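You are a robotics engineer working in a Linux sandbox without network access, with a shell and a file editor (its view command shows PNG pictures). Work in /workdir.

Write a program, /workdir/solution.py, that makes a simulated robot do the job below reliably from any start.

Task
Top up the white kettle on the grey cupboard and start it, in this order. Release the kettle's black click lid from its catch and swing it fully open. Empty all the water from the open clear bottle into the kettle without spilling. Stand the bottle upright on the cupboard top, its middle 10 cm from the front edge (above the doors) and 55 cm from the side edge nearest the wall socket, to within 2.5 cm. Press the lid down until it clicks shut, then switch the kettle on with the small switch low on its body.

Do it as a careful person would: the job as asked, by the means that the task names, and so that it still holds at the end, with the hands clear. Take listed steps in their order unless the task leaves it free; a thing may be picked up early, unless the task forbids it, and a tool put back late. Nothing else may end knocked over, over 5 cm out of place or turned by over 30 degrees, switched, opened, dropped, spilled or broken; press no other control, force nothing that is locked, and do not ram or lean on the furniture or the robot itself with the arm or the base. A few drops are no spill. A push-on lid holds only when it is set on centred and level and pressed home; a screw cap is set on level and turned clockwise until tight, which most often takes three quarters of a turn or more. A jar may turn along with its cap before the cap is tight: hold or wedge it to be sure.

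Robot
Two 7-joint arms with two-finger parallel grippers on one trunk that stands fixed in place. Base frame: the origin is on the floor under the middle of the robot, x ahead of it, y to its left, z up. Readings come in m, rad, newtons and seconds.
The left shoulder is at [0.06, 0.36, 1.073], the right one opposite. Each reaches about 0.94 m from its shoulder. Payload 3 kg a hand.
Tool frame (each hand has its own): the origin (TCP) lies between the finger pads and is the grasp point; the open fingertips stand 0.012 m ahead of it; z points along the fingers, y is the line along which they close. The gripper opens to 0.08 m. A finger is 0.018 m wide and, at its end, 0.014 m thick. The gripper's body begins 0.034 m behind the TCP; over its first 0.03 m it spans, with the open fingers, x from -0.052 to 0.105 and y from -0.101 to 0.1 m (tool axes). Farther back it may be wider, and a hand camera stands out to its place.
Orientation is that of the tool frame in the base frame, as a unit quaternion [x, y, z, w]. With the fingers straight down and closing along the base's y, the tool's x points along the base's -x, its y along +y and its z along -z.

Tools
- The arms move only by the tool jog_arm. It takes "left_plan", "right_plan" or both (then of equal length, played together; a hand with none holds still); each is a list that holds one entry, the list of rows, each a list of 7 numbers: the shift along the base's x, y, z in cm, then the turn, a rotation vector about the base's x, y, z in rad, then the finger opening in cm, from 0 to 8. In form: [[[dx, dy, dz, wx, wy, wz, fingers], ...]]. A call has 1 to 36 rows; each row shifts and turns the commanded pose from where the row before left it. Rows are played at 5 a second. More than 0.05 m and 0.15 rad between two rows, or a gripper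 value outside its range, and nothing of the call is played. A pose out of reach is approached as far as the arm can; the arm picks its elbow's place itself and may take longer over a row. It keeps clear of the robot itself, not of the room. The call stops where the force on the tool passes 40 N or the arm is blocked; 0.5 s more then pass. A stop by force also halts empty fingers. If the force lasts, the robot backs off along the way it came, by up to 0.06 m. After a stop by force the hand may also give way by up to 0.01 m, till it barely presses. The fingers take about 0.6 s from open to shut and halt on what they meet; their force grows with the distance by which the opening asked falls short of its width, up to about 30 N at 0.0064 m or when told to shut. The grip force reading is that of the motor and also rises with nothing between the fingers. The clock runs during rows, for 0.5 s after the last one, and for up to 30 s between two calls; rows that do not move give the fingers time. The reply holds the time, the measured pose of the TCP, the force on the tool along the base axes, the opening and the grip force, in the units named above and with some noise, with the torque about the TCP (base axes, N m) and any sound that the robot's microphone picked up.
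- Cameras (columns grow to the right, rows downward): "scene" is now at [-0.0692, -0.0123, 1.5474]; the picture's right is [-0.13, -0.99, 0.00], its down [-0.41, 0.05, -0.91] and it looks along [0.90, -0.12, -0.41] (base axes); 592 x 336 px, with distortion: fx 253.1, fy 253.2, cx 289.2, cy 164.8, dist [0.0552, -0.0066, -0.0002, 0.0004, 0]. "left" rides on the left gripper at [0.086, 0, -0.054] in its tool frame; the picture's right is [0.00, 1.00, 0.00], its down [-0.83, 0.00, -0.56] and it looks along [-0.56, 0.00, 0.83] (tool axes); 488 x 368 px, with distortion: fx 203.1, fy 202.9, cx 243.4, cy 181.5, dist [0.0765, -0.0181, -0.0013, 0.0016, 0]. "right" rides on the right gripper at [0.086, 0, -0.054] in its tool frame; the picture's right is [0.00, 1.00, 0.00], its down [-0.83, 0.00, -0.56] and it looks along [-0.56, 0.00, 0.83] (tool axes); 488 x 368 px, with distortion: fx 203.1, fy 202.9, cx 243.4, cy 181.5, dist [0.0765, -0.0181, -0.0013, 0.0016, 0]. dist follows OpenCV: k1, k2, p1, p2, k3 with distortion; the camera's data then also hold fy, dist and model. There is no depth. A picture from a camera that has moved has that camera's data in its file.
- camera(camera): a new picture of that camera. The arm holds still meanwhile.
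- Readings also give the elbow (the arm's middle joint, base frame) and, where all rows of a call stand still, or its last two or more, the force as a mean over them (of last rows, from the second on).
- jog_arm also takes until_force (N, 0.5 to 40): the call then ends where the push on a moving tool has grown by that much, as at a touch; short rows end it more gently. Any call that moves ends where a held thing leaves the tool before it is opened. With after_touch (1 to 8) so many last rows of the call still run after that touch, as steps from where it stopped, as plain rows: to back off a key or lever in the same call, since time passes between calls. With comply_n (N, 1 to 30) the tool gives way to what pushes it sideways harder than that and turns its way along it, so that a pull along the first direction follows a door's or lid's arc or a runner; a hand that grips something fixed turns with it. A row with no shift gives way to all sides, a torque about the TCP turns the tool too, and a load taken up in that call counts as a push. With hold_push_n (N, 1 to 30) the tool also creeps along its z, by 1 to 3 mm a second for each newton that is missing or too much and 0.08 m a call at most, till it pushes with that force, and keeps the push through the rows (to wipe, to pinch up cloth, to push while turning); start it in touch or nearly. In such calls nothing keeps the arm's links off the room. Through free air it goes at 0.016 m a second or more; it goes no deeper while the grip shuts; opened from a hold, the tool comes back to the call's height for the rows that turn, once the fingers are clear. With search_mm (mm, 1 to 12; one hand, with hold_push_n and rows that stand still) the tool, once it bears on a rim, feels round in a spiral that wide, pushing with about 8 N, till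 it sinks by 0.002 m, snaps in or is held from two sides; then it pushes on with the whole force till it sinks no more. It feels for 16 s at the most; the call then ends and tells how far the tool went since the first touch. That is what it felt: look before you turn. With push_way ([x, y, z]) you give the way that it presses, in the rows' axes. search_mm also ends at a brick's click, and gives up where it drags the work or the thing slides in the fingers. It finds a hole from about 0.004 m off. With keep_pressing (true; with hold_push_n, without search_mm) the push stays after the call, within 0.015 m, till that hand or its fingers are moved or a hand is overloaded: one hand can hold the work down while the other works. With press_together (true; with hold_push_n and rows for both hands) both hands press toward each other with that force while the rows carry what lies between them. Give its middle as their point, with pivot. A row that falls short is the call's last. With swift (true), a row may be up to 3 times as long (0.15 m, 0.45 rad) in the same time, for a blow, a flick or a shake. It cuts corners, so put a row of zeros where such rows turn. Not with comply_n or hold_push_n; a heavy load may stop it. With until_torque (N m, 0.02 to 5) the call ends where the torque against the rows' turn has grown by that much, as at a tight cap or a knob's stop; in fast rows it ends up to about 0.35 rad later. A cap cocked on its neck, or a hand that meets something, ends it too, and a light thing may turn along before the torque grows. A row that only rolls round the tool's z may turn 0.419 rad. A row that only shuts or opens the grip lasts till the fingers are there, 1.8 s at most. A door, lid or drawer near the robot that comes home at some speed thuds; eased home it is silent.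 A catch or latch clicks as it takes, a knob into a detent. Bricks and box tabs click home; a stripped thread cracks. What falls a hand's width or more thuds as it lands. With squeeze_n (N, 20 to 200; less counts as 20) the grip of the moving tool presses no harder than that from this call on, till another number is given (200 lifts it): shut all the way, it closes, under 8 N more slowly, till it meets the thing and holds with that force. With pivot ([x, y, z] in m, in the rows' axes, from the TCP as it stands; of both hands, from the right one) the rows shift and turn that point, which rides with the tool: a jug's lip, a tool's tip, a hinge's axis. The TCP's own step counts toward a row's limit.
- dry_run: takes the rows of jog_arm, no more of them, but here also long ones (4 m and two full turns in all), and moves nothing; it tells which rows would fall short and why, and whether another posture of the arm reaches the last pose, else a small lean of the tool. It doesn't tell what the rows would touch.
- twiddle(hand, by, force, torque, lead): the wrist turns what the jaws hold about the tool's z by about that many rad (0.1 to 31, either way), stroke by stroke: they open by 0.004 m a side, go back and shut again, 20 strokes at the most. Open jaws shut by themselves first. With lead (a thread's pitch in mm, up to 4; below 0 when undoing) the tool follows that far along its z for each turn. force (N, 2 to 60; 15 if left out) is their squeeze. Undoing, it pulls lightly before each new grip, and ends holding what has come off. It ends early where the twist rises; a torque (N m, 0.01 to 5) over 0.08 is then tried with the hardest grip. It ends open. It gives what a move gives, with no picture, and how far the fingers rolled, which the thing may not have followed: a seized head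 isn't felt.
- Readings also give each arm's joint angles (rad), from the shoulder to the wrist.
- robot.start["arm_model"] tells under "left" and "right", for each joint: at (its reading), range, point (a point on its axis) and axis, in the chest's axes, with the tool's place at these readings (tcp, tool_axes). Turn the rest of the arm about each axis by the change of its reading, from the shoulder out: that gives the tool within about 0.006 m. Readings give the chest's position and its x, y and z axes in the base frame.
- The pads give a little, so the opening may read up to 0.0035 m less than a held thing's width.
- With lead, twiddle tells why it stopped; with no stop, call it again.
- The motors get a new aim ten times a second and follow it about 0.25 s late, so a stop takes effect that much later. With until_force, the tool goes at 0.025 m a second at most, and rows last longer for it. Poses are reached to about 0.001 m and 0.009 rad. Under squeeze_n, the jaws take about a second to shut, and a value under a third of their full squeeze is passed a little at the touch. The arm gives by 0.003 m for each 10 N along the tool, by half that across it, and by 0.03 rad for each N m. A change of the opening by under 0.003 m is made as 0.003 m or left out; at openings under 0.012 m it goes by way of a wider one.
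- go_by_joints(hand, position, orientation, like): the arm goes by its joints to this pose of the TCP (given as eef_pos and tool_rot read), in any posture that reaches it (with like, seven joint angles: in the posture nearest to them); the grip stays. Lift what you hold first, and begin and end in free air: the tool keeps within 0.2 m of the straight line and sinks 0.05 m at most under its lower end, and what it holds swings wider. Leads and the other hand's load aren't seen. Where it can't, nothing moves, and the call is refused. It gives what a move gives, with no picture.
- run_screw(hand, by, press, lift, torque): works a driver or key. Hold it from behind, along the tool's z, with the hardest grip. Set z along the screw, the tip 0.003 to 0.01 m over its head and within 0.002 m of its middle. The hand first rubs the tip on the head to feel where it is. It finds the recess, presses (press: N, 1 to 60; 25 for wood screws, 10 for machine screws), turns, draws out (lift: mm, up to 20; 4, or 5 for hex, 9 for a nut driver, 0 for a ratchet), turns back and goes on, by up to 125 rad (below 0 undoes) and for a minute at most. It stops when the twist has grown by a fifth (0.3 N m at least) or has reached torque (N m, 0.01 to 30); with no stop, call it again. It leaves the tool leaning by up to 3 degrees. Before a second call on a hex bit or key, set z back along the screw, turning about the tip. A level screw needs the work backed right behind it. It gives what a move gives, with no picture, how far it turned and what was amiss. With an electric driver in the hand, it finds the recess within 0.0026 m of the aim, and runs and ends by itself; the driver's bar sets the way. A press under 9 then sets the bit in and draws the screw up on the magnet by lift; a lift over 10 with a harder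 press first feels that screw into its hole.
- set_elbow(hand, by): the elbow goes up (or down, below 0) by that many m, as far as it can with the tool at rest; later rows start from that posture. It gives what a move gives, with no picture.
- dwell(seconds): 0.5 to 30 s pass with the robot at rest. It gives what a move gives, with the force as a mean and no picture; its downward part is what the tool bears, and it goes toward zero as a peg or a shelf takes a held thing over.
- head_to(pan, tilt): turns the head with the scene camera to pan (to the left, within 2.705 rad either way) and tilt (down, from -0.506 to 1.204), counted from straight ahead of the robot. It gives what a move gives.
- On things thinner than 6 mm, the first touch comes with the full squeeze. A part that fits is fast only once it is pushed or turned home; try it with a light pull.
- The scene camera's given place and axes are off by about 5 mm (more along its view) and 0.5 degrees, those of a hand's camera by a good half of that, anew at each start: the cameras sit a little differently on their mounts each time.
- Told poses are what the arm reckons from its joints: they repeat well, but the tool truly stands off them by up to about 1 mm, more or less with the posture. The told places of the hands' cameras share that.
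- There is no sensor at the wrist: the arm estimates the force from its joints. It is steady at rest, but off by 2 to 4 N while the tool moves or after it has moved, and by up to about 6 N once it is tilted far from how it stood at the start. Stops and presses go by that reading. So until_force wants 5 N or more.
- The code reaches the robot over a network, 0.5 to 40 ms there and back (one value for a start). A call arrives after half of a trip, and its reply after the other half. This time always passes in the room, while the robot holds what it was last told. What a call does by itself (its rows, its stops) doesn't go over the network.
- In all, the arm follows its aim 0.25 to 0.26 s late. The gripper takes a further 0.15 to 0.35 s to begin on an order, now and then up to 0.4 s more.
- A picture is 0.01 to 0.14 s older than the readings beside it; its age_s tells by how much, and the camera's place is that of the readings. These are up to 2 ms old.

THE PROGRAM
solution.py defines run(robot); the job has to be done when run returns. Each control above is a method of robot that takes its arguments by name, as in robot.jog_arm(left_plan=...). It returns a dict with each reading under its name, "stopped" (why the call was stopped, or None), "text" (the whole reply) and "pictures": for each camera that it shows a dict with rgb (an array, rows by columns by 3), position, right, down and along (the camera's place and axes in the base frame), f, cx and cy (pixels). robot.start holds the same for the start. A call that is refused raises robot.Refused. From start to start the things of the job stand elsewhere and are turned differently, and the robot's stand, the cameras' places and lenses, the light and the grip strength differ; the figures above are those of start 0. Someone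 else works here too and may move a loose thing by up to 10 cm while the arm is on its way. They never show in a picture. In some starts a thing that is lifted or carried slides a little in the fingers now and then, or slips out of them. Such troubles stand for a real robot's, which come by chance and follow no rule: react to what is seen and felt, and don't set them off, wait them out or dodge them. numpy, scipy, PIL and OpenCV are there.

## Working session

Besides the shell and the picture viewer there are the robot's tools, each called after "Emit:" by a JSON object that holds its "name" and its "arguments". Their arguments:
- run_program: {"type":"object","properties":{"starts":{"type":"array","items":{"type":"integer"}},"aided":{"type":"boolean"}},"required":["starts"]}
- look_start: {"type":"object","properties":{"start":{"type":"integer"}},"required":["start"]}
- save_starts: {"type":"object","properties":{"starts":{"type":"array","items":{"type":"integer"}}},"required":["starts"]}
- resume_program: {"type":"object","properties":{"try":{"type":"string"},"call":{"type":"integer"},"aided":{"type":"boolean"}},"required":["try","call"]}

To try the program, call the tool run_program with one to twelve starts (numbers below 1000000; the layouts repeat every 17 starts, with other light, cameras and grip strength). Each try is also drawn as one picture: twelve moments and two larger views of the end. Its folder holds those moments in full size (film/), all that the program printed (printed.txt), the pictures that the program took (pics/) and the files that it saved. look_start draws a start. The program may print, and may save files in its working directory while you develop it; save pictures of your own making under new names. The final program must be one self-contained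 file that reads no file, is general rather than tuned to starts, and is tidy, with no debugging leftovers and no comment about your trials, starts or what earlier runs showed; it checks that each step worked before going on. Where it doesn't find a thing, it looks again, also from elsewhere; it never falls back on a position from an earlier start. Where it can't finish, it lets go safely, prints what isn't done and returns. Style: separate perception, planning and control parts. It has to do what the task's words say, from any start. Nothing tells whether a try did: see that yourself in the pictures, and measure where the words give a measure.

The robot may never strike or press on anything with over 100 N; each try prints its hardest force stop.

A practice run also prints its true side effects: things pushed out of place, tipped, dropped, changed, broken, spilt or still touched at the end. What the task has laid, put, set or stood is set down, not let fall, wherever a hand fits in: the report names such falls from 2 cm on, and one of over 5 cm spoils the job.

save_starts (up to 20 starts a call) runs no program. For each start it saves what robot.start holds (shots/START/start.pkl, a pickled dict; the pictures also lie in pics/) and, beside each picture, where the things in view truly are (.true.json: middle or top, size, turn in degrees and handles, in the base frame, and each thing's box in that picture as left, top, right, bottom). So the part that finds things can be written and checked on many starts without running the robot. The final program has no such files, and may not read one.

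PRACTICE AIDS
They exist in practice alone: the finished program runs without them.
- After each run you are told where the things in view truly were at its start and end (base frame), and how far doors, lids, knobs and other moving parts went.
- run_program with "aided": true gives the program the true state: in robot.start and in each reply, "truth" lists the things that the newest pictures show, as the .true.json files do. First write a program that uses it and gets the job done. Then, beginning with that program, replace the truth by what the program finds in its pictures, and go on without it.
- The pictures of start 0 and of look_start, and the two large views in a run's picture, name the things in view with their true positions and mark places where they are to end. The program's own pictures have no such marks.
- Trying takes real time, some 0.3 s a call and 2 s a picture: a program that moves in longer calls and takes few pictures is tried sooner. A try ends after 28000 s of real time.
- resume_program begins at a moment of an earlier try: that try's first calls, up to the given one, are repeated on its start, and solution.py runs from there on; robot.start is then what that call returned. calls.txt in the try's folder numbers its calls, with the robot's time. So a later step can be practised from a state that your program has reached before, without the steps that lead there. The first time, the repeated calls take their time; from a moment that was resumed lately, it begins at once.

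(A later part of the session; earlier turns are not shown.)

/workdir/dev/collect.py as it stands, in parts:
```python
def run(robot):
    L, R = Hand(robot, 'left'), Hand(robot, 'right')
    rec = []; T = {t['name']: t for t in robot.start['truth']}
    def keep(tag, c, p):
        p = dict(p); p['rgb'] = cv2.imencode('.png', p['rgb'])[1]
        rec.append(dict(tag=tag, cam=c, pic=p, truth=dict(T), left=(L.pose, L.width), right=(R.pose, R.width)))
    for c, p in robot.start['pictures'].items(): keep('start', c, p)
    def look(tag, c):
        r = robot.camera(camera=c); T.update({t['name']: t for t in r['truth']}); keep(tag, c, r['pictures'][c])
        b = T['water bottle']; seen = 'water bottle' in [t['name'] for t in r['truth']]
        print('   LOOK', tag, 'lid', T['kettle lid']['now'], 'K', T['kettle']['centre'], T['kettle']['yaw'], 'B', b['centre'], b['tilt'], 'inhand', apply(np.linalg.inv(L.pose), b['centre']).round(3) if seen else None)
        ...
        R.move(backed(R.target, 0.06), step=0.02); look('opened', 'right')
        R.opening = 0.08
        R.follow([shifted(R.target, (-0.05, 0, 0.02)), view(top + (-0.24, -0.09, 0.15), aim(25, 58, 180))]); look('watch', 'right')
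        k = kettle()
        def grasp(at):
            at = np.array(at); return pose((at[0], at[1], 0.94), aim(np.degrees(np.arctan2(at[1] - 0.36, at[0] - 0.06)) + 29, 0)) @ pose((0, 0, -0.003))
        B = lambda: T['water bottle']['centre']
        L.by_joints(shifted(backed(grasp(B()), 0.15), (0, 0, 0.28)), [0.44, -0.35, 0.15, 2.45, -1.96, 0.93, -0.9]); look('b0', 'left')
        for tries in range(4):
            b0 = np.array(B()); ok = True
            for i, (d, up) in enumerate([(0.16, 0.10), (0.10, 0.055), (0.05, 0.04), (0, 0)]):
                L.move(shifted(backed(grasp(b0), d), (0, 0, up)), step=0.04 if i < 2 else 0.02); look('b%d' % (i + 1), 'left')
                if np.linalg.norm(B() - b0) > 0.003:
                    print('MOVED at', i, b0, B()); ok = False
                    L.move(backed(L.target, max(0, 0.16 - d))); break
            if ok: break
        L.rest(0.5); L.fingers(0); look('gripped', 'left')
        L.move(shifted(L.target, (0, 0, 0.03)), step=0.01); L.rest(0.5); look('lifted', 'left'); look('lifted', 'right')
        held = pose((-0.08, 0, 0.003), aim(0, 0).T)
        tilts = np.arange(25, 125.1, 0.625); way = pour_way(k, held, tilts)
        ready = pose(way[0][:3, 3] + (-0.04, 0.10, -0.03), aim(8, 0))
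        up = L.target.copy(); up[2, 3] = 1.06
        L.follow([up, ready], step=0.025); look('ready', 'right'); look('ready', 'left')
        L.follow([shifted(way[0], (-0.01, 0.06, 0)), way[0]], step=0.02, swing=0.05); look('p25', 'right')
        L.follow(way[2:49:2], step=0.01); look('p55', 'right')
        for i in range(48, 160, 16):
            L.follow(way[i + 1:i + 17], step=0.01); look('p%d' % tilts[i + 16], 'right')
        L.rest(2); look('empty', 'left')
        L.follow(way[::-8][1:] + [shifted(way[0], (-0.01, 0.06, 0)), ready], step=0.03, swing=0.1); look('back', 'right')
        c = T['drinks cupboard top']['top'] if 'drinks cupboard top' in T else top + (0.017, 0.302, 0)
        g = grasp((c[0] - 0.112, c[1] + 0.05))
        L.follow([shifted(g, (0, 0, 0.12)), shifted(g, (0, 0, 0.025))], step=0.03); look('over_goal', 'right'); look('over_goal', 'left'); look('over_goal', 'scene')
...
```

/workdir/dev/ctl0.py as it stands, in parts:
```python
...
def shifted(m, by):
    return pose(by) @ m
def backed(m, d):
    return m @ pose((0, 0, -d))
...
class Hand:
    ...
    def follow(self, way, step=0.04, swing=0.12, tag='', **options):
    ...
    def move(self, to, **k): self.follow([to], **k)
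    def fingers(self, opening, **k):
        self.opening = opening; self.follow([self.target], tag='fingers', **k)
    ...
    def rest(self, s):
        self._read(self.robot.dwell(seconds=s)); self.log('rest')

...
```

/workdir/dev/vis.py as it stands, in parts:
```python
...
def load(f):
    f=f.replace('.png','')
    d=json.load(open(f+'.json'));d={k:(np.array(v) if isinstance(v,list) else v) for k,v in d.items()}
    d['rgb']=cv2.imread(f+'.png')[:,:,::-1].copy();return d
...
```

```bash
cd /workdir; for s in 19 20 21 22 23 24; do echo == $s; grep -E "MOVED|LOOK (b4|gripped|lifted|ready|p[0-9]+|empty|back|over_goal|released)" runs/012_start$s/printed.txt | awk '{ $1=""; print }' | sed -E 's/lid .* B .*\] ([0-9]+) inhand/\1/' | uniq | tr '\n' ';' | tr -s ' '; echo; done; grep -A70 "LOOK b4" runs/012_start24/printed.txt | grep -v LOOK | cut -c1-130| head -30;  grep -A70 "LOOK b4" runs/012_start23/printed.txt | grep -v LOOK | cut -c1-130| head -30
```

```text
== 19
 b4 0 [0.025 0. 0.002]; gripped 0 [0.025 0.001 0.002]; lifted 0 [0.026 0.001 0.002]; ready 0 [0.026 0.001 0.002]; ready 0 [0.026 0.001 0.003]; p25 25 [ 0.026 -0. 0.002]; p55 55 [ 0.026 -0.001 0.002]; p65 65 [ 0.025 -0.001 0.002]; p75 75 [ 0.026 -0.002 0.002]; p85 85 [ 0.025 -0.002 0.002]; p95 95 [ 0.025 -0.002 0.002]; p105 105 [ 0.025 -0.002 0.003]; p115 115 [ 0.025 -0.002 0.002]; p125 125 [ 0.024 -0.002 0.002]; empty 125 [ 0.025 -0.002 0.002]; back 0 [0.026 0.001 0.002]; over_goal 0 [0.025 0.001 0.003]; released 0 [0.025 0.001 0.002];
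== 20
 b4 0 [ 0.026 -0.001 0.003]; gripped 0 [0.025 0. 0.003]; lifted 0 [0.026 0.001 0.003]; ready 0 [0.026 0. 0.003]; p25 25 [ 0.027 -0. 0.003]; p55 55 [ 0.027 -0. 0.003]; p65 65 [ 0.027 -0. 0.003]; p75 75 [0.027 0. 0.002]; p85 85 [ 0.027 -0. 0.002]; p95 95 [ 0.027 -0.001 0.002]; p105 105 [ 0.026 -0.001 0.003]; p115 115 [ 0.026 -0. 0.003]; p125 125 [ 0.027 -0.001 0.003]; empty 125 [ 0.026 -0. 0.003]; back 0 [0.024 0.001 0.003]; over_goal 0 [0.024 0.001 0.003]; over_goal 0 [0.023 0.001 0.003]; released 0 [0.023 0.001 0.003];
== 21
 b4 0 [ 0.026 -0. 0.002]; gripped 0 [ 0.026 -0. 0.003]; lifted 0 [ 0.026 -0. 0.002]; ready 0 [ 0.027 -0.001 0.003]; ready 0 [ 0.026 -0.001 0.003]; p25 25 [ 0.023 -0.001 0.004]; p55 55 [ 0.023 -0. 0.004]; p65 65 [ 0.023 -0. 0.004]; p75 75 [0.023 0. 0.004]; p85 85 [0.023 0. 0.004]; p95 95 [0.023 0. 0.005]; p105 105 [0.023 0. 0.004]; p115 115 [0.023 0. 0.005]; p125 125 [0.022 0. 0.005]; empty 125 [0.022 0. 0.005]; back 1 [ 0.023 -0. 0.005]; over_goal 0 [ 0.023 -0.001 0.004]; over_goal 0 [ 0.023 -0. 0.005]; released 0 [ 0.022 -0.001 0.005];
== 22
 b4 0 [0.026 0.001 0.003]; gripped 0 [0.026 0.001 0.003]; lifted 0 [0.026 0. 0.003]; ready 0 [ 0.026 -0. 0.003]; p25 25 [ 0.026 -0.001 0.003]; p55 55 [ 0.026 -0.001 0.003]; p65 65 [ 0.025 -0. 0.003]; p75 75 [ 0.025 -0. 0.003]; p85 85 [ 0.026 -0. 0.003]; p95 95 [ 0.025 -0. 0.003]; p105 105 [ 0.026 -0.001 0.003]; p115 115 [ 0.025 -0. 0.004]; p125 125 [ 0.025 -0. 0.003]; empty 125 [0.025 0. 0.003]; back 0 [ 0.025 -0. 0.004]; over_goal 0 [0.026 0.001 0.003]; over_goal 0 [0.025 0.001 0.003]; released 0 [0.025 0.002 0.005];
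== 23
 b4 0 [0.026 0. 0.003]; gripped 0 [0.025 0.001 0.002]; lifted 0 [-0.006 0. 0.002]; ready 0 [-0.005 0.001 0.003]; ready 0 [-0.005 0. 0.003]; p25 25 [-0.006 0.001 0.003]; p55 55 [-0.004 0.001 0.002]; p65 65 [-0.005 0.001 0.002]; p75 75 [-0.005 0.001 0.002]; p85 85 [-0.004 0.001 0.003]; p95 95 [-0.004 0. 0.003]; p105 105 [-0.005 0. 0.002]; p115 115 [-0.004 0. 0.003]; p125 125 [-0.004 0. 0.002]; empty 125 [-0.004 0. 0.002]; back 1 [-0.005 -0. 0.002]; over_goal 0 [-0.006 0.001 0.003]; released 0 [-0.005 -0.001 0.003];
== 24
 b4 0 [ 0.026 -0. 0.003]; gripped 0 [0.026 0.001 0.003]; lifted 0 [0.026 0.001 0.003]; ready 0 [0.027 0.001 0.003]; ready 0 [0.027 0.001 0.004]; p25 25 [0.023 0.001 0.003]; p55 55 [0.024 0.001 0.002]; p65 65 [0.024 0. 0.003]; p75 75 [0.024 0.001 0.003]; p85 85 [0.024 0. 0.003]; p95 95 [0.024 0. 0.003]; p105 105 [ 0.024 -0. 0.003]; p115 115 [ 0.024 -0. 0.003]; p125 125 [ 0.024 -0. 0.003]; empty 125 [ 0.024 -0.001 0.003]; back 0 [0.011 0. 0.003]; over_goal 0 [0.01 0. 0.003]; released 0 [ 0.01 -0.008 0.002];
rest t 31.0 l [0.7007, 0.0906, 0.9399] e 0.3 0.003 F [0.0, 0.1, -0.5] w 0.0799 0.0 q [0.4, 0.5, 0.2, 2.1, -2.4, 1.2, -0.4]  
fingers t 32.7 l [0.7008, 0.0908, 0.94] e 0.3 0.003 F [-0.1, 0.2, -0.8] w 0.0599 39.8 q [0.4, 0.5, 0.2, 2.1, -2.4, 1.2, -0.4]  
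 t 33.9 l [0.7006, 0.0907, 0.9699] e 0.4 0.003 F [0.0, -0.4, -4.6] w 0.0599 39.2 q [0.4, 0.5, 0.2, 2.1, -2.4, 1.1, -0.4]  
rest t 34.9 l [0.7006, 0.0905, 0.9699] e 0.5 0.003 F [0.0, -0.5, -4.5] w 0.0599 39.4 q [0.4, 0.5, 0.2, 2.1, -2.4, 1.1, -0.4]  
 t 37.4 l [0.7549, 0.0423, 1.1312] e 1.1 0.008 F [-0.5, -0.3, -5.7] w 0.0599 39.8 q [0.4, 0.4, 0.2, 1.8, -2.2, 0.9, -0.8]  
 t 40.8 l [0.7953, -0.0572, 1.1612] e 0.7 0.009 F [1.3, -0.1, -5.4] w 0.0599 39.2 q [0.5, 0.6, 0.2, 1.3, -2.0, 0.9, -1.5]  
 t 46.4 l [0.7888, -0.0085, 1.1599] e 0.4 0.002 F [0.7, -1.2, -4.9] w 0.0599 39.5 q [0.5, 0.5, 0.1, 1.5, -2.1, 0.8, -1.9]  
 t 50.2 l [0.7873, 0.001, 1.1002] e 0.6 0.006 F [1.6, -0.3, -3.6] w 0.0599 39.1 q [0.5, 0.6, 0.1, 1.6, -2.2, 0.9, -2.0]  
 t 54.0 l [0.7857, 0.0073, 1.0935] e 1.1 0.007 F [1.9, -0.6, -4.4] w 0.0599 39.2 q [0.5, 0.6, 0.0, 1.6, -2.2, 0.9, -2.1]  
 t 57.8 l [0.7858, 0.0073, 1.1069] e 0.6 0.005 F [1.6, -1.1, -4.1] w 0.0599 39.6 q [0.5, 0.5, 0.0, 1.6, -2.1, 0.9, -2.3]  
 t 61.5 l [0.7866, 0.0022, 1.1192] e 0.5 0.006 F [0.9, 1.0, -2.3] w 0.0599 39.0 q [0.5, 0.5, 0.0, 1.6, -2.1, 0.9, -2.5]  
 t 65.3 l [0.7881, -0.007, 1.1409] e 0.5 0.004 F [0.6, -0.3, -1.2] w 0.0592 36.9 q [0.6, 0.5, 0.0, 1.5, -2.1, 0.8, -2.7]  
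 t 69.2 l [0.7897, -0.0192, 1.161] e 0.7 0.006 F [1.0, 0.0, -1.1] w 0.0592 35.9 q [0.6, 0.5, 0.0, 1.5, -2.0, 0.8, -3.0]  
 t 72.9 l [0.7915, -0.0329, 1.1798] e 0.9 0.011 F [0.7, -0.2, -0.8] w 0.0588 36.0 q [0.6, 0.6, 0.0, 1.4, -2.0, 0.8, -3.2]  
rest t 75.5 l [0.7915, -0.0328, 1.18] e 0.7 0.011 F [0.6, -0.4, -0.9] w 0.0588 35.4 q [0.6, 0.6, 0.0, 1.4, -2.0, 0.8, -3.2]  
 t 82.1 l [0.7552, 0.0441, 1.1314] e 1.0 0.012 F [0.5, 0.5, 0.2] w 0.0588 36.2 q [0.4, 0.4, 0.2, 1.8, -2.2, 0.9, -0.8]  
 t 84.7 l [0.7119, 0.1996, 0.9643] e 0.8 0.011 F [1.0, -0.5, 0.7] w 0.0592 35.6 q [0.3, 0.4, 0.1, 2.2, -2.4, 1.2, -0.4]  
 t 86.5 l [0.7121, 0.1999, 0.9566] e 31.6 0.011 F [1.9, -0.5, 1.4] w 0.0588 35.9 q [0.3, 0.4, 0.1, 2.2, -2.4, 1.2, -0.4] stopped i
 t 88.1 l [0.7121, 0.1998, 0.9565] e 0.1 0.003 F [1.8, -0.7, 0.7] w 0.0625 5.7 q [0.3, 0.4, 0.1, 2.2, -2.4, 1.2, -0.4]  
 t 89.5 l [0.712, 0.1999, 0.9566] e 0.1 0.003 F [1.8, -0.6, 1.2] w 0.0655 0.5 q [0.3, 0.4, 0.1, 2.2, -2.4, 1.2, -0.4]  
 t 90.5 l [0.712, 0.1999, 0.9565] e 0.1 0.002 F [1.9, -0.7, 0.8] w 0.0684 0.1 q [0.3, 0.4, 0.1, 2.2, -2.4, 1.2, -0.4]  
fingers t 91.6 l [0.712, 0.1999, 0.9565] e 0.1 0.003 F [1.7, -0.7, 0.8] w 0.0795 0.1 q [0.3, 0.4, 0.1, 2.2, -2.4, 1.2, -0.4]  
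 t 93.4 l [0.6053, 0.172, 0.9856] e 0.8 0.002 F [0.9, -1.6, 0.4] w 0.0795 0.1 q [0.4, 0.2, 0.1, 2.5, -2.3, 1.3, -0.4]  
GOAL ERR [-0.003  0.008]
 t 95.2 l [0.5763, 0.1941, 1.1863] e 0.5 0.003 F [1.3, 0.4, -0.3] w 0.0795 0.0 q [0.4, -0.3, 0.1, 2.5, -2.1, 0.9, -0.8]  
 t 99.0 r [0.7753, -0.2726, 1.1732] e 1.5 0.009 F [0.1, -4.1, -2.3] w 0.0799 0.0 q [-1.0, 0.5, 1.2, 1.8, 1.1, 0.5, -0.0]  
 t 100.2 r [0.811, -0.2282, 1.153] e 1.2 0.013 F [0.8, -5.4, -1.3] w 0.0559 0.1 q [-0.8, 0.6, 1.1, 1.7, 1.0, 0.4, 0.0]  
fingers t 102.1 r [0.8099, -0.2277, 1.1522] e 1.3 0.010 F [-1.5, -1.2, -2.2] w 0.0229 22.4 q [-0.8, 0.6, 1.1, 1.7, 1.0, 0.4, 0.0] 
swing t 106.2 r [0.8113, -0.1434, 1.1123] e 2.5 0.025 F [1.5, -3.7, 0.5] w 0.0229 22.6 q [0.3, 0.5, 0.1, 1.5, -0.5, 0.7, 1.1]  
press t 108.7 r [0.811, -0.1396, 1.1003] e 8.9 0.008 F [0.3, -1.0, -1.3] w 0.0226 21.7 q [0.3, 0.5, 0.1, 1.5, -0.5, 0.7, 1.1] stop
rest t 29.8 l [0.7136, 0.2283, 0.9406] e 0.8 0.009 F [-3.2, 4.8, 3.4] w 0.08 0.0 q [0.3, 0.5, 0.1, 2.2, -2.4, 1.2, -0.4]  
fingers t 31.4 l [0.7135, 0.2283, 0.9405] e 0.7 0.006 F [-2.9, 5.0, 4.2] w 0.0596 22.6 q [0.3, 0.5, 0.1, 2.2, -2.4, 1.2, -0.4]  
 t 33.4 l [0.7139, 0.2287, 0.972] e 2.2 0.009 F [-3.7, 6.1, 5.8] w 0.0592 22.9 q [0.3, 0.4, 0.1, 2.2, -2.4, 1.1, -0.4]  
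rest t 34.4 l [0.7139, 0.2287, 0.9719] e 2.1 0.009 F [-3.7, 6.1, 5.7] w 0.0592 23.1 q [0.3, 0.4, 0.1, 2.2, -2.4, 1.1, -0.4]  
 t 37.2 l [0.754, 0.0928, 1.1313] e 0.7 0.002 F [-2.4, 4.5, -2.8] w 0.0592 23.1 q [0.4, 0.3, 0.1, 1.9, -2.3, 0.8, -0.7]  
 t 40.3 l [0.7942, -0.0065, 1.1616] e 0.6 0.004 F [-4.1, 6.1, -0.6] w 0.0592 22.7 q [0.5, 0.5, 0.1, 1.5, -2.1, 0.8, -1.4]  
 t 45.7 l [0.7872, 0.0416, 1.1601] e 0.4 0.011 F [-1.1, 4.1, -0.2] w 0.0592 23.0 q [0.5, 0.4, 0.0, 1.6, -2.1, 0.8, -1.8]  
 t 49.4 l [0.7863, 0.0518, 1.1029] e 1.2 0.008 F [-2.7, 4.0, 0.1] w 0.0592 22.7 q [0.5, 0.5, 0.0, 1.7, -2.2, 0.9, -1.9]  
 t 53.1 l [0.7852, 0.0572, 1.0943] e 0.7 0.009 F [-2.9, 4.7, -1.4] w 0.0592 23.0 q [0.5, 0.5, -0.0, 1.7, -2.2, 0.9, -2.0]  
 t 56.9 l [0.7847, 0.0577, 1.1074] e 0.8 0.006 F [-2.3, 6.5, 0.7] w 0.0592 23.0 q [0.5, 0.5, -0.0, 1.7, -2.2, 0.8, -2.2]  
 t 60.6 l [0.7859, 0.0526, 1.1197] e 0.9 0.008 F [-2.3, 3.6, 1.4] w 0.0592 23.0 q [0.5, 0.5, -0.1, 1.7, -2.2, 0.8, -2.4]  
 t 64.3 l [0.7873, 0.0433, 1.141] e 0.8 0.005 F [-4.1, 4.1, 2.4] w 0.0592 23.7 q [0.6, 0.5, -0.1, 1.6, -2.2, 0.8, -2.6]  
 t 68.0 l [0.7887, 0.0312, 1.1615] e 0.7 0.005 F [-2.2, 3.9, 3.0] w 0.0592 22.9 q [0.6, 0.5, -0.1, 1.6, -2.1, 0.8, -2.9]  
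 t 71.8 l [0.7901, 0.0173, 1.1808] e 0.4 0.002 F [-1.9, 4.2, 2.0] w 0.059 22.6 q [0.6, 0.5, -0.1, 1.5, -2.0, 0.8, -3.1]  
rest t 74.3 l [0.7902, 0.0175, 1.1808] e 0.4 0.002 F [-1.9, 4.3, 2.0] w 0.059 22.8 q [0.6, 0.5, -0.1, 1.5, -2.0, 0.8, -3.1]  
 t 80.8 l [0.7539, 0.0936, 1.1322] e 0.6 0.010 F [-2.4, 5.2, 3.2] w 0.059 22.5 q [0.4, 0.3, 0.1, 1.9, -2.3, 0.8, -0.7]  
 t 83.3 l [0.7133, 0.2497, 0.9716] e 6.7 0.011 F [-3.9, 7.2, 17.1] w 0.0592 23.0 q [0.3, 0.4, 0.0, 2.2, -2.4, 1.2, -0.4]  
 t 84.4 l [0.7135, 0.2497, 0.9719] e 46.9 0.005 F [-3.5, 5.0, 4.5] w 0.0592 23.0 q [0.3, 0.4, 0.0, 2.2, -2.4, 1.1, -0.4] stopped i
 t 85.8 l [0.7128, 0.25, 0.9711] e 1.1 0.006 F [-4.6, 4.3, 4.4] w 0.062 0.0 q [0.3, 0.4, 0.0, 2.2, -2.4, 1.1, -0.4]  
 t 86.7 l [0.7128, 0.25, 0.9711] e 1.1 0.006 F [-4.6, 4.3, 4.4] w 0.065 0.0 q [0.3, 0.4, 0.0, 2.2, -2.4, 1.1, -0.4]  
 t 87.6 l [0.7128, 0.25, 0.9711] e 1.1 0.006 F [-4.6, 4.3, 4.5] w 0.068 0.0 q [0.3, 0.4, 0.0, 2.2, -2.4, 1.1, -0.4]  
fingers t 88.7 l [0.7128, 0.25, 0.9711] e 1.1 0.006 F [-4.5, 4.2, 4.4] w 0.08 0.0 q [0.3, 0.4, 0.0, 2.2, -2.4, 1.1, -0.4]  
 t 90.5 l [0.609, 0.213, 1.0001] e 1.6 0.007 F [-3.4, 4.8, 4.5] w 0.08 0.1 q [0.4, 0.1, 0.1, 2.5, -2.2, 1.2, -0.4]  
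GOAL ERR [0.    0.002]
 t 92.2 l [0.5812, 0.2332, 1.2] e 1.5 0.007 F [-0.8, 6.1, 2.5] w 0.08 0.0 q [0.4, -0.4, 0.1, 2.5, -2.1, 0.9, -0.8]  
 t 96.2 r [0.7758, -0.223, 1.1724] e 1.1 0.009 F [1.8, -0.6, -2.6] w 0.08 0.0 q [-0.9, 0.5, 1.2, 1.8, 1.1, 0.4, -0.0]  
 t 97.3 r [0.8103, -0.178, 1.1525] e 1.0 0.011 F [1.7, -0.6, -2.4] w 0.0498 0.1 q [-0.7, 0.6, 1.1, 1.7, 1.0, 0.3, 0.0]  
fingers t 99.7 r [0.8108, -0.1774, 1.152] e 1.2 0.011 F [-1.1, 0.7, -6.1] w 0.0228 23.0 q [-0.7, 0.6, 1.1, 1.7, 1.0, 0.3, 0.0]  
swing t 103.8 r [0.8102, -0.0932, 1.1096] e 1.2 0.031 F [0.3, 1.6, 2.0] w 0.0228 22.8 q [0.4, 0.5, -0.0, 1.4, -0.5, 0.7, 1.1]  
press t 106.2 r [0.8093, -0.0907, 1.1009] e 11.6 0.002 F [2.8, 4.4, 0.8] w 0.0228 23.2 q [0.4, 0.5, -0.0, 1.4, -0.5, 0.7, 1.1] sto
```

```bash
cd /workdir; python3 - <<'E'
s=open('dev/collect.py').read()
s=s.replace("def run(robot):\n","LOG=open('log.txt','w')\nimport builtins\ndef print(*a): builtins.print(*a,file=LOG,flush=True)\ndef run(robot):\n",1)
# regrasp if it slid on lift
s=s.replace("""        for tries in range(4):
            b0""","""        for attempt in range(4):
          for tries in range(4):
            b0""")
s=s.replace("""        L.rest(0.5); L.fingers(0); look('gripped', 'left')
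        L.move(shifted(L.target, (0, 0, 0.03)), step=0.01); L.rest(0.5); look('lifted', 'left'); look('lifted', 'right')
""","""          L.rest(0.5); L.fingers(0); look('gripped', 'left')
          L.move(shifted(L.target, (0, 0, 0.03)), step=0.01); L.rest(0.5); look('lifted', 'left'); look('lifted', 'right')
          if B()[2] > 0.985: break
          print('SLIPPED')
          L.move(shifted(L.target, (0, 0, -0.03)), step=0.003, until_force=6)
          for w in (0.0615, 0.0645, 0.068): L.opening = w; L.follow([L.target] * 2)
          L.fingers(0.08); L.move(backed(L.target, 0.1), step=0.02); look('again', 'left')
""")
open('dev/collect.py','w').write(s)
E
cat dev/ctl0.py dev/collect.py > solution.py; python3 -m py_compile solution.py
```

```text
(no output)
```

Emit:
{"name": "run_program", "arguments": {"starts": [25,26,27,28,29,30,31,32,33], "aided": true}}

```text
start 25: the program ran to its end; ended at 121 s after 88 calls; force stops 0; side effects: none; picture: runs/013_start25/film.png
truly, at the start (base frame, m): kettle lid middle [0.861, -0.105, 1.075], turned to -0.0 degrees (shut 0.0, open 82.0); water bottle middle [0.77, 0.155, 0.966], turned 121.0 degrees; kettle middle [0.86, -0.133, 0.974], turned -90.0 degrees; drinks cupboard top top [0.877, 0.2, 0.86], turned -90.0 degrees; kettle switch middle [0.763, -0.157, 0.898], turned to 0.0 degrees (shut 0.0, open 14.0)
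truly, at the end (base frame, m): kettle lid middle [0.862, -0.106, 1.075], turned to -0.0 degrees (shut 0.0, open 82.0); water bottle middle [0.766, 0.251, 0.966], turned 126.0 degrees; kettle middle [0.861, -0.134, 0.974], turned -91.0 degrees; drinks cupboard top top [0.877, 0.2, 0.86], turned -90.0 degrees; kettle switch middle [0.765, -0.156, 0.888], turned to 14.0 degrees (shut 0.0, open 14.0); kettle base middle [0.86, -0.102, 0.871], turned -90.0 degrees; teaspoon middle [0.74, 0.38, 0.867], turned 110.0 degrees; lid middle [0.82, 0.35, 0.866], turned 90.0 degrees; cup lid middle [0.9, 0.47, 0.979], turned -90.0 degrees; kettle cord middle [1.007, -0.191, 0.9]; mug middle [0.96, 0.16, 0.907], turned -110.0 degrees; kettle plug middle [1.072, -0.24, 0.99], turned -90.0 degrees; white paper cup middle [0.9, 0.47, 0.918], turned -90.0 degrees
truly, parts that move: kettle lid turns from 0 (shut) to 82 (open) degrees: -0 at the start, -0 to 82 on the way, -0 at the end; kettle switch turns from 0 (shut) to 14 (open) degrees: 0 at the start, 0 to 14 on the way, 14 at the end

start 26: the program ran to its end; ended at 144 s after 110 calls; force stops 0; side effects: none; picture: runs/013_start26/film.png
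truly, at the start (base frame, m): kettle lid middle [0.861, -0.155, 1.075], turned to -0.0 degrees (shut 0.0, open 82.0); water bottle middle [0.765, 0.141, 0.966], turned -64.0 degrees; kettle middle [0.86, -0.183, 0.974], turned -90.0 degrees; drinks cupboard top top [0.877, 0.15, 0.86], turned -90.0 degrees; kettle switch middle [0.764, -0.207, 0.898], turned to 0.0 degrees (shut 0.0, open 14.0)
truly, at the end (base frame, m): kettle lid middle [0.861, -0.155, 1.075], turned to -0.0 degrees (shut 0.0, open 82.0); water bottle middle [0.765, 0.201, 0.966], turned -59.0 degrees; kettle middle [0.86, -0.183, 0.974], turned -90.0 degrees; drinks cupboard top top [0.877, 0.15, 0.86], turned -90.0 degrees; kettle switch middle [0.764, -0.206, 0.888], turned to 14.0 degrees (shut 0.0, open 14.0); teaspoon middle [0.706, 0.28, 0.867], turned 110.0 degrees; kettle base middle [0.86, -0.152, 0.871], turned -90.0 degrees; lid middle [0.786, 0.25, 0.866], turned 90.0 degrees; cup lid middle [0.866, 0.37, 0.979], turned -90.0 degrees; white paper cup middle [0.866, 0.37, 0.918], turned -90.0 degrees; kettle cord middle [1.007, -0.241, 0.9]; mug middle [0.96, 0.11, 0.907], turned -110.0 degrees; kettle plug middle [1.072, -0.29, 0.99], turned -90.0 degrees
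truly, parts that move: kettle lid turns from 0 (shut) to 82 (open) degrees: -0 at the start, -0 to 82 on the way, -0 at the end; kettle switch turns from 0 (shut) to 14 (open) degrees: 0 at the start, 0 to 14 on the way, 14 at the end

start 27: the program ran to its end; ended at 120 s after 88 calls; force stops 0; side effects: none; picture: runs/013_start27/film.png
truly, at the start (base frame, m): kettle lid middle [0.811, -0.105, 1.075], turned to -0.0 degrees (shut 0.0, open 82.0); water bottle middle [0.739, 0.148, 0.966], turned -30.0 degrees; kettle middle [0.81, -0.133, 0.974], turned -90.0 degrees; drinks cupboard top top [0.827, 0.2, 0.86], turned -90.0 degrees; kettle switch middle [0.713, -0.157, 0.898], turned to 0.0 degrees (shut 0.0, open 14.0)
truly, at the end (base frame, m): kettle lid middle [0.811, -0.106, 1.075], turned to -0.0 degrees (shut 0.0, open 82.0); water bottle middle [0.715, 0.252, 0.966], turned -23.0 degrees; kettle middle [0.811, -0.134, 0.974], turned -90.0 degrees; drinks cupboard top top [0.827, 0.2, 0.86], turned -90.0 degrees; kettle switch middle [0.715, -0.158, 0.888], turned to 14.0 degrees (shut 0.0, open 14.0); kettle base middle [0.81, -0.102, 0.871], turned -90.0 degrees; teaspoon middle [0.69, 0.381, 0.867], turned 110.0 degrees; lid middle [0.77, 0.351, 0.866], turned 90.0 degrees; cup lid middle [0.85, 0.471, 0.979], turned -90.0 degrees; kettle cord middle [0.957, -0.191, 0.9]; mug middle [0.91, 0.16, 0.907], turned -110.0 degrees; kettle plug middle [1.022, -0.24, 0.99], turned -90.0 degrees; white paper cup middle [0.85, 0.471, 0.918], turned -90.0 degrees
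truly, parts that move: kettle lid turns from 0 (shut) to 82 (open) degrees: -0 at the start, -0 to 82 on the way, -0 at the end; kettle switch turns from 0 (shut) to 14 (open) degrees: 0 at the start, 0 to 14 on the way, 14 at the end

start 28: the program ran to its end; ended at 125 s after 88 calls; force stops 0; side effects: none; picture: runs/013_start28/film.png
truly, at the start (base frame, m): kettle lid middle [0.811, -0.105, 1.075], turned to -0.0 degrees (shut 0.0, open 82.0); water bottle middle [0.719, 0.257, 0.966], turned -68.0 degrees; kettle middle [0.81, -0.133, 0.974], turned -90.0 degrees; drinks cupboard top top [0.827, 0.2, 0.86], turned -90.0 degrees; kettle switch middle [0.713, -0.157, 0.898], turned to 0.0 degrees (shut 0.0, open 14.0)
truly, at the end (base frame, m): kettle lid middle [0.811, -0.105, 1.075], turned to -0.0 degrees (shut 0.0, open 82.0); water bottle middle [0.715, 0.25, 0.966], turned -67.0 degrees; kettle middle [0.81, -0.133, 0.974], turned -90.0 degrees; drinks cupboard top top [0.827, 0.2, 0.86], turned -90.0 degrees; kettle switch middle [0.715, -0.157, 0.888], turned to 14.0 degrees (shut 0.0, open 14.0); kettle base middle [0.81, -0.102, 0.871], turned -90.0 degrees; teaspoon middle [0.69, 0.401, 0.867], turned 110.0 degrees; lid middle [0.77, 0.371, 0.866], turned 90.0 degrees; kettle cord middle [0.957, -0.191, 0.9]; cup lid middle [0.85, 0.491, 0.979], turned -90.0 degrees; mug middle [0.91, 0.16, 0.907], turned -110.0 degrees; kettle plug middle [1.022, -0.24, 0.99], turned -90.0 degrees
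truly, parts that move: kettle lid turns from 0 (shut) to 82 (open) degrees: -0 at the start, -0 to 82 on the way, -0 at the end; kettle switch turns from 0 (shut) to 14 (open) degrees: 0 at the start, 0 to 14 on the way, 14 at the end

start 29: the program ran to its end; ended at 123 s after 88 calls; force stops 0; side effects: none; picture: runs/013_start29/film.png
truly, at the start (base frame, m): kettle lid middle [0.811, -0.055, 1.075], turned to -0.0 degrees (shut 0.0, open 82.0); water bottle middle [0.702, 0.198, 0.966], turned -26.0 degrees; kettle middle [0.81, -0.083, 0.974], turned -90.0 degrees; drinks cupboard top top [0.827, 0.25, 0.86], turned -90.0 degrees; kettle switch middle [0.713, -0.107, 0.898], turned to 0.0 degrees (shut 0.0, open 14.0)
truly, at the end (base frame, m): kettle lid middle [0.811, -0.057, 1.075], turned to -0.0 degrees (shut 0.0, open 82.0); water bottle middle [0.715, 0.3, 0.966], turned -18.0 degrees; kettle middle [0.811, -0.085, 0.974], turned -89.0 degrees; drinks cupboard top top [0.827, 0.25, 0.86], turned -90.0 degrees; kettle switch middle [0.716, -0.109, 0.888], turned to 14.0 degrees (shut 0.0, open 14.0); kettle base middle [0.81, -0.052, 0.871], turned -90.0 degrees; teaspoon middle [0.69, 0.451, 0.867], turned 110.0 degrees; lid middle [0.77, 0.421, 0.866], turned 90.0 degrees; kettle cord middle [0.957, -0.141, 0.9]; cup lid middle [0.85, 0.541, 0.979], turned -90.0 degrees; mug middle [0.91, 0.21, 0.907], turned -110.0 degrees; kettle plug middle [1.022, -0.19, 0.99], turned -90.0 degrees
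truly, parts that move: kettle lid turns from 0 (shut) to 82 (open) degrees: -0 at the start, -0 to 82 on the way, -0 at the end; kettle switch turns from 0 (shut) to 14 (open) degrees: 0 at the start, 0 to 14 on the way, 14 at the end

start 30: the program ran to its end; ended at 121 s after 88 calls; force stops 0; side effects: none; picture: runs/013_start30/film.png
truly, at the start (base frame, m): kettle lid middle [0.861, -0.155, 1.075], turned to -0.0 degrees (shut 0.0, open 82.0); water bottle middle [0.752, 0.13, 0.966], turned 128.0 degrees; kettle middle [0.86, -0.183, 0.974], turned -90.0 degrees; drinks cupboard top top [0.877, 0.15, 0.86], turned -90.0 degrees; kettle switch middle [0.763, -0.207, 0.898], turned to 0.0 degrees (shut 0.0, open 14.0)
truly, at the end (base frame, m): kettle lid middle [0.86, -0.156, 1.075], turned to -0.0 degrees (shut 0.0, open 82.0); water bottle middle [0.765, 0.201, 0.966], turned 133.0 degrees; kettle middle [0.86, -0.184, 0.974], turned -90.0 degrees; drinks cupboard top top [0.877, 0.15, 0.86], turned -90.0 degrees; kettle switch middle [0.764, -0.207, 0.888], turned to 14.0 degrees (shut 0.0, open 14.0); kettle base middle [0.86, -0.152, 0.871], turned -90.0 degrees; teaspoon middle [0.74, 0.309, 0.867], turned 110.0 degrees; lid middle [0.82, 0.279, 0.866], turned 90.0 degrees; cup lid middle [0.9, 0.399, 0.979], turned -90.0 degrees; kettle cord middle [1.007, -0.241, 0.9]; white paper cup middle [0.9, 0.399, 0.918], turned -90.0 degrees; mug middle [0.96, 0.11, 0.907], turned -110.0 degrees; kettle plug middle [1.072, -0.29, 0.99], turned -90.0 degrees
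truly, parts that move: kettle lid turns from 0 (shut) to 82 (open) degrees: -0 at the start, -0 to 82 on the way, -0 at the end; kettle switch turns from 0 (shut) to 14 (open) degrees: 0 at the start, 0 to 14 on the way, 14 at the end

start 31: the program ran to its end; ended at 125 s after 88 calls; force stops 0; side effects: none; picture: runs/013_start31/film.png
truly, at the start (base frame, m): kettle lid middle [0.861, -0.105, 1.075], turned to -0.0 degrees (shut 0.0, open 82.0); water bottle middle [0.755, 0.123, 0.966], turned -140.0 degrees; kettle middle [0.86, -0.133, 0.974], turned -90.0 degrees; drinks cupboard top top [0.877, 0.2, 0.86], turned -90.0 degrees; kettle switch middle [0.763, -0.157, 0.898], turned to 0.0 degrees (shut 0.0, open 14.0)
truly, at the end (base frame, m): kettle lid middle [0.861, -0.106, 1.075], turned to -0.0 degrees (shut 0.0, open 82.0); water bottle middle [0.765, 0.251, 0.966], turned -130.0 degrees; kettle middle [0.861, -0.134, 0.974], turned -90.0 degrees; drinks cupboard top top [0.877, 0.2, 0.86], turned -90.0 degrees; kettle switch middle [0.765, -0.157, 0.888], turned to 14.0 degrees (shut 0.0, open 14.0); kettle base middle [0.86, -0.102, 0.871], turned -90.0 degrees; teaspoon middle [0.74, 0.391, 0.867], turned 110.0 degrees; lid middle [0.82, 0.361, 0.866], turned 90.0 degrees; cup lid middle [0.9, 0.481, 0.979], turned -90.0 degrees; kettle cord middle [1.007, -0.191, 0.9]; mug middle [0.96, 0.16, 0.907], turned -110.0 degrees; kettle plug middle [1.072, -0.24, 0.99], turned -90.0 degrees; white paper cup middle [0.9, 0.481, 0.918], turned -90.0 degrees
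truly, parts that move: kettle lid turns from 0 (shut) to 82 (open) degrees: -0 at the start, -0 to 82 on the way, -0 at the end; kettle switch turns from 0 (shut) to 14 (open) degrees: 0 at the start, 0 to 14 on the way, 14 at the end

start 32: the program ran to its end; ended at 122 s after 88 calls; force stops 0; side effects: none; picture: runs/013_start32/film.png
truly, at the start (base frame, m): kettle lid middle [0.811, -0.105, 1.075], turned to -0.0 degrees (shut 0.0, open 82.0); water bottle middle [0.701, 0.113, 0.966], turned 122.0 degrees; kettle middle [0.81, -0.133, 0.974], turned -90.0 degrees; drinks cupboard top top [0.827, 0.2, 0.86], turned -90.0 degrees; kettle switch middle [0.713, -0.157, 0.898], turned to 0.0 degrees (shut 0.0, open 14.0)
truly, at the end (base frame, m): kettle lid middle [0.811, -0.106, 1.075], turned to -0.0 degrees (shut 0.0, open 82.0); water bottle middle [0.714, 0.251, 0.966], turned 130.0 degrees; kettle middle [0.811, -0.134, 0.974], turned -90.0 degrees; drinks cupboard top top [0.827, 0.2, 0.86], turned -90.0 degrees; kettle switch middle [0.715, -0.158, 0.888], turned to 14.0 degrees (shut 0.0, open 14.0); kettle base middle [0.81, -0.102, 0.871], turned -90.0 degrees; teaspoon middle [0.69, 0.369, 0.867], turned 110.0 degrees; lid middle [0.77, 0.339, 0.866], turned 90.0 degrees; cup lid middle [0.85, 0.459, 0.979], turned -90.0 degrees; kettle cord middle [0.957, -0.191, 0.9]; mug middle [0.91, 0.16, 0.907], turned -110.0 degrees; white paper cup middle [0.85, 0.459, 0.918], turned -90.0 degrees; kettle plug middle [1.022, -0.24, 0.99], turned -90.0 degrees
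truly, parts that move: kettle lid turns from 0 (shut) to 82 (open) degrees: -0 at the start, -0 to 82 on the way, -0 at the end; kettle switch turns from 0 (shut) to 14 (open) degrees: 0 at the start, 0 to 14 on the way, 14 at the end

start 33: the program ran to its end; ended at 139 s after 110 calls; force stops 0; side effects: none; picture: runs/013_start33/film.png
truly, at the start (base frame, m): kettle lid middle [0.761, -0.055, 1.075], turned to -0.0 degrees (shut 0.0, open 82.0); water bottle middle [0.659, 0.155, 0.966], turned 66.0 degrees; kettle middle [0.76, -0.083, 0.974], turned -90.0 degrees; drinks cupboard top top [0.777, 0.25, 0.86], turned -90.0 degrees; kettle switch middle [0.663, -0.107, 0.898], turned to 0.0 degrees (shut 0.0, open 14.0)
truly, at the end (base frame, m): kettle lid middle [0.761, -0.057, 1.075], turned to -0.0 degrees (shut 0.0, open 82.0); water bottle middle [0.664, 0.303, 0.966], turned 77.0 degrees; kettle middle [0.761, -0.085, 0.974], turned -90.0 degrees; drinks cupboard top top [0.777, 0.25, 0.86], turned -90.0 degrees; kettle switch middle [0.665, -0.109, 0.888], turned to 14.0 degrees (shut 0.0, open 14.0); kettle base middle [0.76, -0.052, 0.871], turned -90.0 degrees; teaspoon middle [0.64, 0.437, 0.867], turned 110.0 degrees; lid middle [0.72, 0.407, 0.866], turned 90.0 degrees; cup lid middle [0.8, 0.527, 0.979], turned -90.0 degrees; kettle cord middle [0.907, -0.141, 0.9]; mug middle [0.86, 0.21, 0.907], turned -110.0 degrees; kettle plug middle [0.972, -0.19, 0.99], turned -90.0 degrees; white paper cup middle [0.8, 0.527, 0.918], turned -90.0 degrees
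truly, parts that move: kettle lid turns from 0 (shut) to 82 (open) degrees: -0 at the start, -0 to 82 on the way, -0 at the end; kettle switch turns from 0 (shut) to 14 (open) degrees: 0 at the start, 0 to 14 on the way, 14 at the end
```

```bash
cd /workdir; for s in 25 26 27 28 29 30 31 32 33; do echo == $s; grep -E "MOVED|SLIP|LOOK (b4|gripped|lifted|ready|p[0-9]+|empty|back|over_goal|released)" runs/013_start$s/log.txt | awk '{ $1=""; print }' | sed -E 's/lid .* B .*\] ([0-9]+) inhand/\1/' | python3 -c "
import sys,re
last=None
for l in sys.stdin:
    m=re.findall(r'-?\d+\.\d*',l)
    if len(m)!=3: print(l.strip(),end='; ');continue
    v=[float(x) for x in m]
    if last is None or max(abs(a-b) for a,b in zip(v,last))>0.0025: print(l.strip(),end='; ');last=v
"; echo; done; for s in 26 33; do grep -B12 -A8 -E "SLIP|MOVED" runs/013_start$s/log.txt | cut -c1-200; done
```

```text
== 25
b4 0 [ 0.025 -0. 0.003]; 
== 26
b4 0 [ 0.025 -0.001 0.004]; lifted 0 [-0.006 0. 0.001]; ; b4 0 [0.026 0. 0.004]; 
== 27
b4 0 [0.026 0.001 0.002]; 
== 28
b4 0 [ 0.026 -0.001 0.004]; over_goal 0 [0.023 0.001 0.003]; 
== 29
b4 0 [ 0.025 -0. 0.003]; ready 0 [ 0.028 -0. 0.003]; 
== 30
b4 0 [0.027 0. 0.003]; 
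== 31
b4 0 [0.026 0. 0.003]; 
== 32
b4 0 [0.026 0. 0.002]; 
== 33
b4 0 [0.026 0. 0.002]; lifted 0 [-0.006 -0. 0.002]; ; b4 0 [0.027 0. 0.003]; 
   LOOK b2 lid 82.0 K [0.86, -0.183, 0.974] -90.0 B [0.765, 0.141, 0.966] 0 inhand [-0.029 -0.     0.103]
 t 29.6 l [0.7126, 0.1294, 0.9804] e 1.0 0.003 F [0.1, -1.2, -0.3] w 0.0799 0.0 q [0.4, 0.4, 0.1, 2.1, -2.4, 1.1, -0.5]  
   LOOK b3 lid 82.0 K [0.86, -0.183, 0.974] -90.0 B [0.765, 0.141, 0.966] 0 inhand [-0.014 -0.001  0.054]
 t 31.0 l [0.7616, 0.1393, 0.9405] e 1.3 0.005 F [1.4, -1.1, 0.0] w 0.0799 0.2 q [0.3, 0.6, 0.1, 1.9, -2.4, 1.1, -0.4]  
   LOOK b4 lid 82.0 K [0.86, -0.183, 0.974] -90.0 B [0.765, 0.141, 0.966] 0 inhand [ 0.025 -0.001  0.004]
rest t 32.1 l [0.7615, 0.1396, 0.94] e 1.0 0.006 F [1.6, -1.0, -0.3] w 0.0799 0.0 q [0.3, 0.6, 0.1, 1.9, -2.4, 1.1, -0.4]  
fingers t 33.7 l [0.7615, 0.1397, 0.9401] e 0.9 0.006 F [1.7, 0.0, -0.7] w 0.0586 34.7 q [0.3, 0.6, 0.1, 1.9, -2.4, 1.1, -0.4]  
   LOOK gripped lid 82.0 K [0.86, -0.183, 0.974] -90.0 B [0.765, 0.14, 0.966] 0 inhand [0.026 0.    0.004]
 t 35.9 l [0.7621, 0.1401, 0.9722] e 2.2 0.001 F [1.0, -0.5, 2.4] w 0.0586 34.3 q [0.3, 0.6, 0.1, 1.9, -2.4, 1.1, -0.5]  
rest t 36.9 l [0.7621, 0.1401, 0.9722] e 2.2 0.004 F [1.1, -0.5, 2.4] w 0.0586 33.7 q [0.3, 0.6, 0.1, 1.9, -2.4, 1.1, -0.5]  
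   LOOK lifted lid 82.0 K [0.86, -0.183, 0.974] -90.0 B [0.763, 0.14, 0.966] 0 inhand [-0.006  0.     0.001]
   LOOK lifted lid 82.0 K [0.86, -0.183, 0.974] -90.0 B [0.763, 0.14, 0.966] 0 inhand [-0.006  0.     0.001]
SLIPPED
 t 38.0 l [0.7621, 0.1401, 0.9722] e 32.2 0.003 F [1.5, -0.3, 0.7] w 0.0586 33.9 q [0.3, 0.6, 0.1, 1.9, -2.4, 1.1, -0.5] stopped in row 3 (left hand): the force on the tool changed by as much as was a
 t 40.3 l [0.7622, 0.1401, 0.9723] e 0.1 0.003 F [1.5, -1.5, 0.0] w 0.0618 1.0 q [0.3, 0.6, 0.1, 1.9, -2.4, 1.1, -0.5]  
 t 41.3 l [0.7622, 0.1401, 0.9722] e 0.1 0.003 F [1.6, -1.5, -0.3] w 0.0648 0.0 q [0.3, 0.6, 0.1, 1.9, -2.4, 1.1, -0.5]  
 t 42.7 l [0.7622, 0.1401, 0.9723] e 0.1 0.003 F [1.6, -1.5, -0.3] w 0.0678 0.1 q [0.3, 0.6, 0.1, 1.9, -2.4, 1.1, -0.5]  
fingers t 43.7 l [0.7622, 0.14, 0.9723] e 0.2 0.002 F [1.6, -1.6, -0.4] w 0.0797 0.0 q [0.3, 0.6, 0.1, 1.9, -2.4, 1.1, -0.5]  
 t 45.2 l [0.6639, 0.1204, 0.9724] e 0.6 0.002 F [2.0, -0.9, 0.7] w 0.0797 0.1 q [0.4, 0.4, 0.1, 2.2, -2.3, 1.2, -0.4]  
   LOOK again lid 82.0 K [0.86, -0.183, 0.974] -90.0 B [0.763, 0.14, 0.966] 0 inhand [-0.007  0.001  0.101]
 t 46.4 l [0.603, 0.1072, 1.0391] e 1.0 0.002 F [0.7, 0.6, 0.1] w 0.0797 0.0 q [0.5, 0.1, 0.2, 2.4, -2.2, 1.2, -0.5]  
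   LOOK b2 lid 82.0 K [0.76, -0.084, 0.974] -90.0 B [0.659, 0.155, 0.966] 0 inhand [-0.029  0.     0.103]
 t 27.5 l [0.6079, 0.1461, 0.98] e 1.1 0.001 F [-7.0, 1.5, -2.1] w 0.08 0.0 q [0.4, 0.2, 0.2, 2.4, -2.3, 1.2, -0.4]  
   LOOK b3 lid 82.0 K [0.76, -0.084, 0.974] -90.0 B [0.659, 0.155, 0.966] 0 inhand [-0.014  0.     0.052]
 t 28.8 l [0.6569, 0.155, 0.9404] e 1.1 0.002 F [-5.1, 2.8, -2.1] w 0.08 0.0 q [0.4, 0.4, 0.1, 2.3, -2.4, 1.3, -0.3]  
   LOOK b4 lid 82.0 K [0.76, -0.084, 0.974] -90.0 B [0.659, 0.155, 0.966] 0 inhand [0.026 0.    0.002]
rest t 29.9 l [0.6567, 0.1547, 0.9405] e 0.9 0.003 F [-5.1, 2.7, -2.8] w 0.08 0.1 q [0.4, 0.4, 0.1, 2.3, -2.4, 1.3, -0.3]  
fingers t 31.6 l [0.6567, 0.1545, 0.9404] e 0.8 0.003 F [-5.2, 2.4, -2.6] w 0.0599 40.9 q [0.4, 0.4, 0.1, 2.3, -2.4, 1.3, -0.3]  
   LOOK gripped lid 82.0 K [0.76, -0.084, 0.974] -90.0 B [0.659, 0.155, 0.966] 0 inhand [ 0.026 -0.     0.002]
 t 33.5 l [0.6567, 0.1542, 0.9718] e 1.9 0.003 F [-5.8, 0.7, 1.7] w 0.0597 41.0 q [0.4, 0.3, 0.1, 2.3, -2.4, 1.2, -0.4]  
rest t 34.5 l [0.6567, 0.1542, 0.9718] e 1.9 0.003 F [-6.1, 0.9, 1.9] w 0.0597 40.3 q [0.4, 0.3, 0.1, 2.3, -2.4, 1.2, -0.4]  
   LOOK lifted lid 82.0 K [0.76, -0.084, 0.974] -90.0 B [0.659, 0.155, 0.966] 0 inhand [-0.006 -0.     0.002]
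   LOOK lifted lid 82.0 K [0.76, -0.084, 0.974] -90.0 B [0.659, 0.155, 0.966] 0 inhand [-0.006 -0.     0.002]
SLIPPED
 t 35.5 l [0.6568, 0.1541, 0.9718] e 31.8 0.003 F [-5.4, 2.1, -1.9] w 0.0597 40.6 q [0.4, 0.3, 0.1, 2.3, -2.4, 1.2, -0.4] stopped in row 2 (left hand): the force on the tool changed by as much as was 
 t 37.0 l [0.6568, 0.1546, 0.9721] e 0.6 0.002 F [-5.7, 0.8, 1.8] w 0.06 30.8 q [0.4, 0.3, 0.1, 2.3, -2.4, 1.2, -0.4]  
 t 38.1 l [0.6566, 0.1548, 0.9717] e 0.7 0.002 F [-5.3, 1.3, -1.2] w 0.065 0.0 q [0.4, 0.3, 0.1, 2.3, -2.4, 1.2, -0.4]  
 t 39.5 l [0.6566, 0.1548, 0.9718] e 0.7 0.002 F [-5.4, 1.4, -1.3] w 0.068 0.0 q [0.4, 0.3, 0.1, 2.3, -2.4, 1.2, -0.4]  
fingers t 40.4 l [0.6566, 0.1548, 0.9718] e 0.7 0.002 F [-5.4, 1.4, -1.0] w 0.08 0.1 q [0.4, 0.3, 0.1, 2.3, -2.4, 1.2, -0.4]  
 t 41.9 l [0.5578, 0.137, 0.9715] e 0.6 0.002 F [-5.3, 2.7, -3.7] w 0.08 0.0 q [0.5, 0.2, 0.2, 2.5, -2.3, 1.3, -0.3]  
   LOOK again lid 82.0 K [0.76, -0.084, 0.974] -90.0 B [0.659, 0.155, 0.966] 0 inhand [-0.006 -0.     0.103]
 t 43.0 l [0.4986, 0.1271, 1.0389] e 1.3 0.003 F [-6.3, 2.9, -2.4] w 0.08 0.2 q [0.5, -0.1, 0.3, 2.7, -2.1, 1.2, -0.5]  
```

```bash
cd /workdir
python3 - <<'E'
import sys,glob,pickle,numpy as np
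for d in sorted(glob.glob('runs/01[123]*')):
    rec=pickle.load(open(d+'/rec.pkl','rb'))
    first={};out=[]
    for r in rec:
        if r['tag']=='lifted':break
        for n,t in r['truth'].items():
            c=np.array(t.get('centre',t.get('top',[0,0,0])))
            if n not in first: first[n]=c
            elif np.linalg.norm(c-first[n])>0.006 and n!='kettle lid': out.append((r['tag'],n,first[n],c)); first[n]=c
    print(d,out)
print(rec[10]['truth'].keys()); print(rec[10]['truth']['water bottle'])
E
```

```text
runs/011_start1 []
runs/012_start19 []
runs/012_start20 []
runs/012_start21 []
runs/012_start22 []
runs/012_start23 [('b3', 'mug', array([0.91 , 0.16 , 0.907]), array([0.672, 0.663, 0.907]))]
runs/012_start24 []
runs/013_start25 []
runs/013_start26 []
runs/013_start27 []
runs/013_start28 [('b2', 'mug', array([0.91 , 0.16 , 0.907]), array([0.672, 0.663, 0.907]))]
runs/013_start29 []
runs/013_start30 []
runs/013_start31 []
runs/013_start32 []
runs/013_start33 []
dict_keys(['kettle lid', 'water bottle', 'kettle', 'drinks cupboard top', 'kettle switch', 'kettle base', 'kettle cord', 'kettle plug', 'mug'])
{'name': 'water bottle', 'centre': [0.659, 0.155, 0.966], 'size': [0.064, 0.064, 0.213], 'yaw': 66.0, 'tilt': 0, 'foot_top_z': [0.86, 1.073]}
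```

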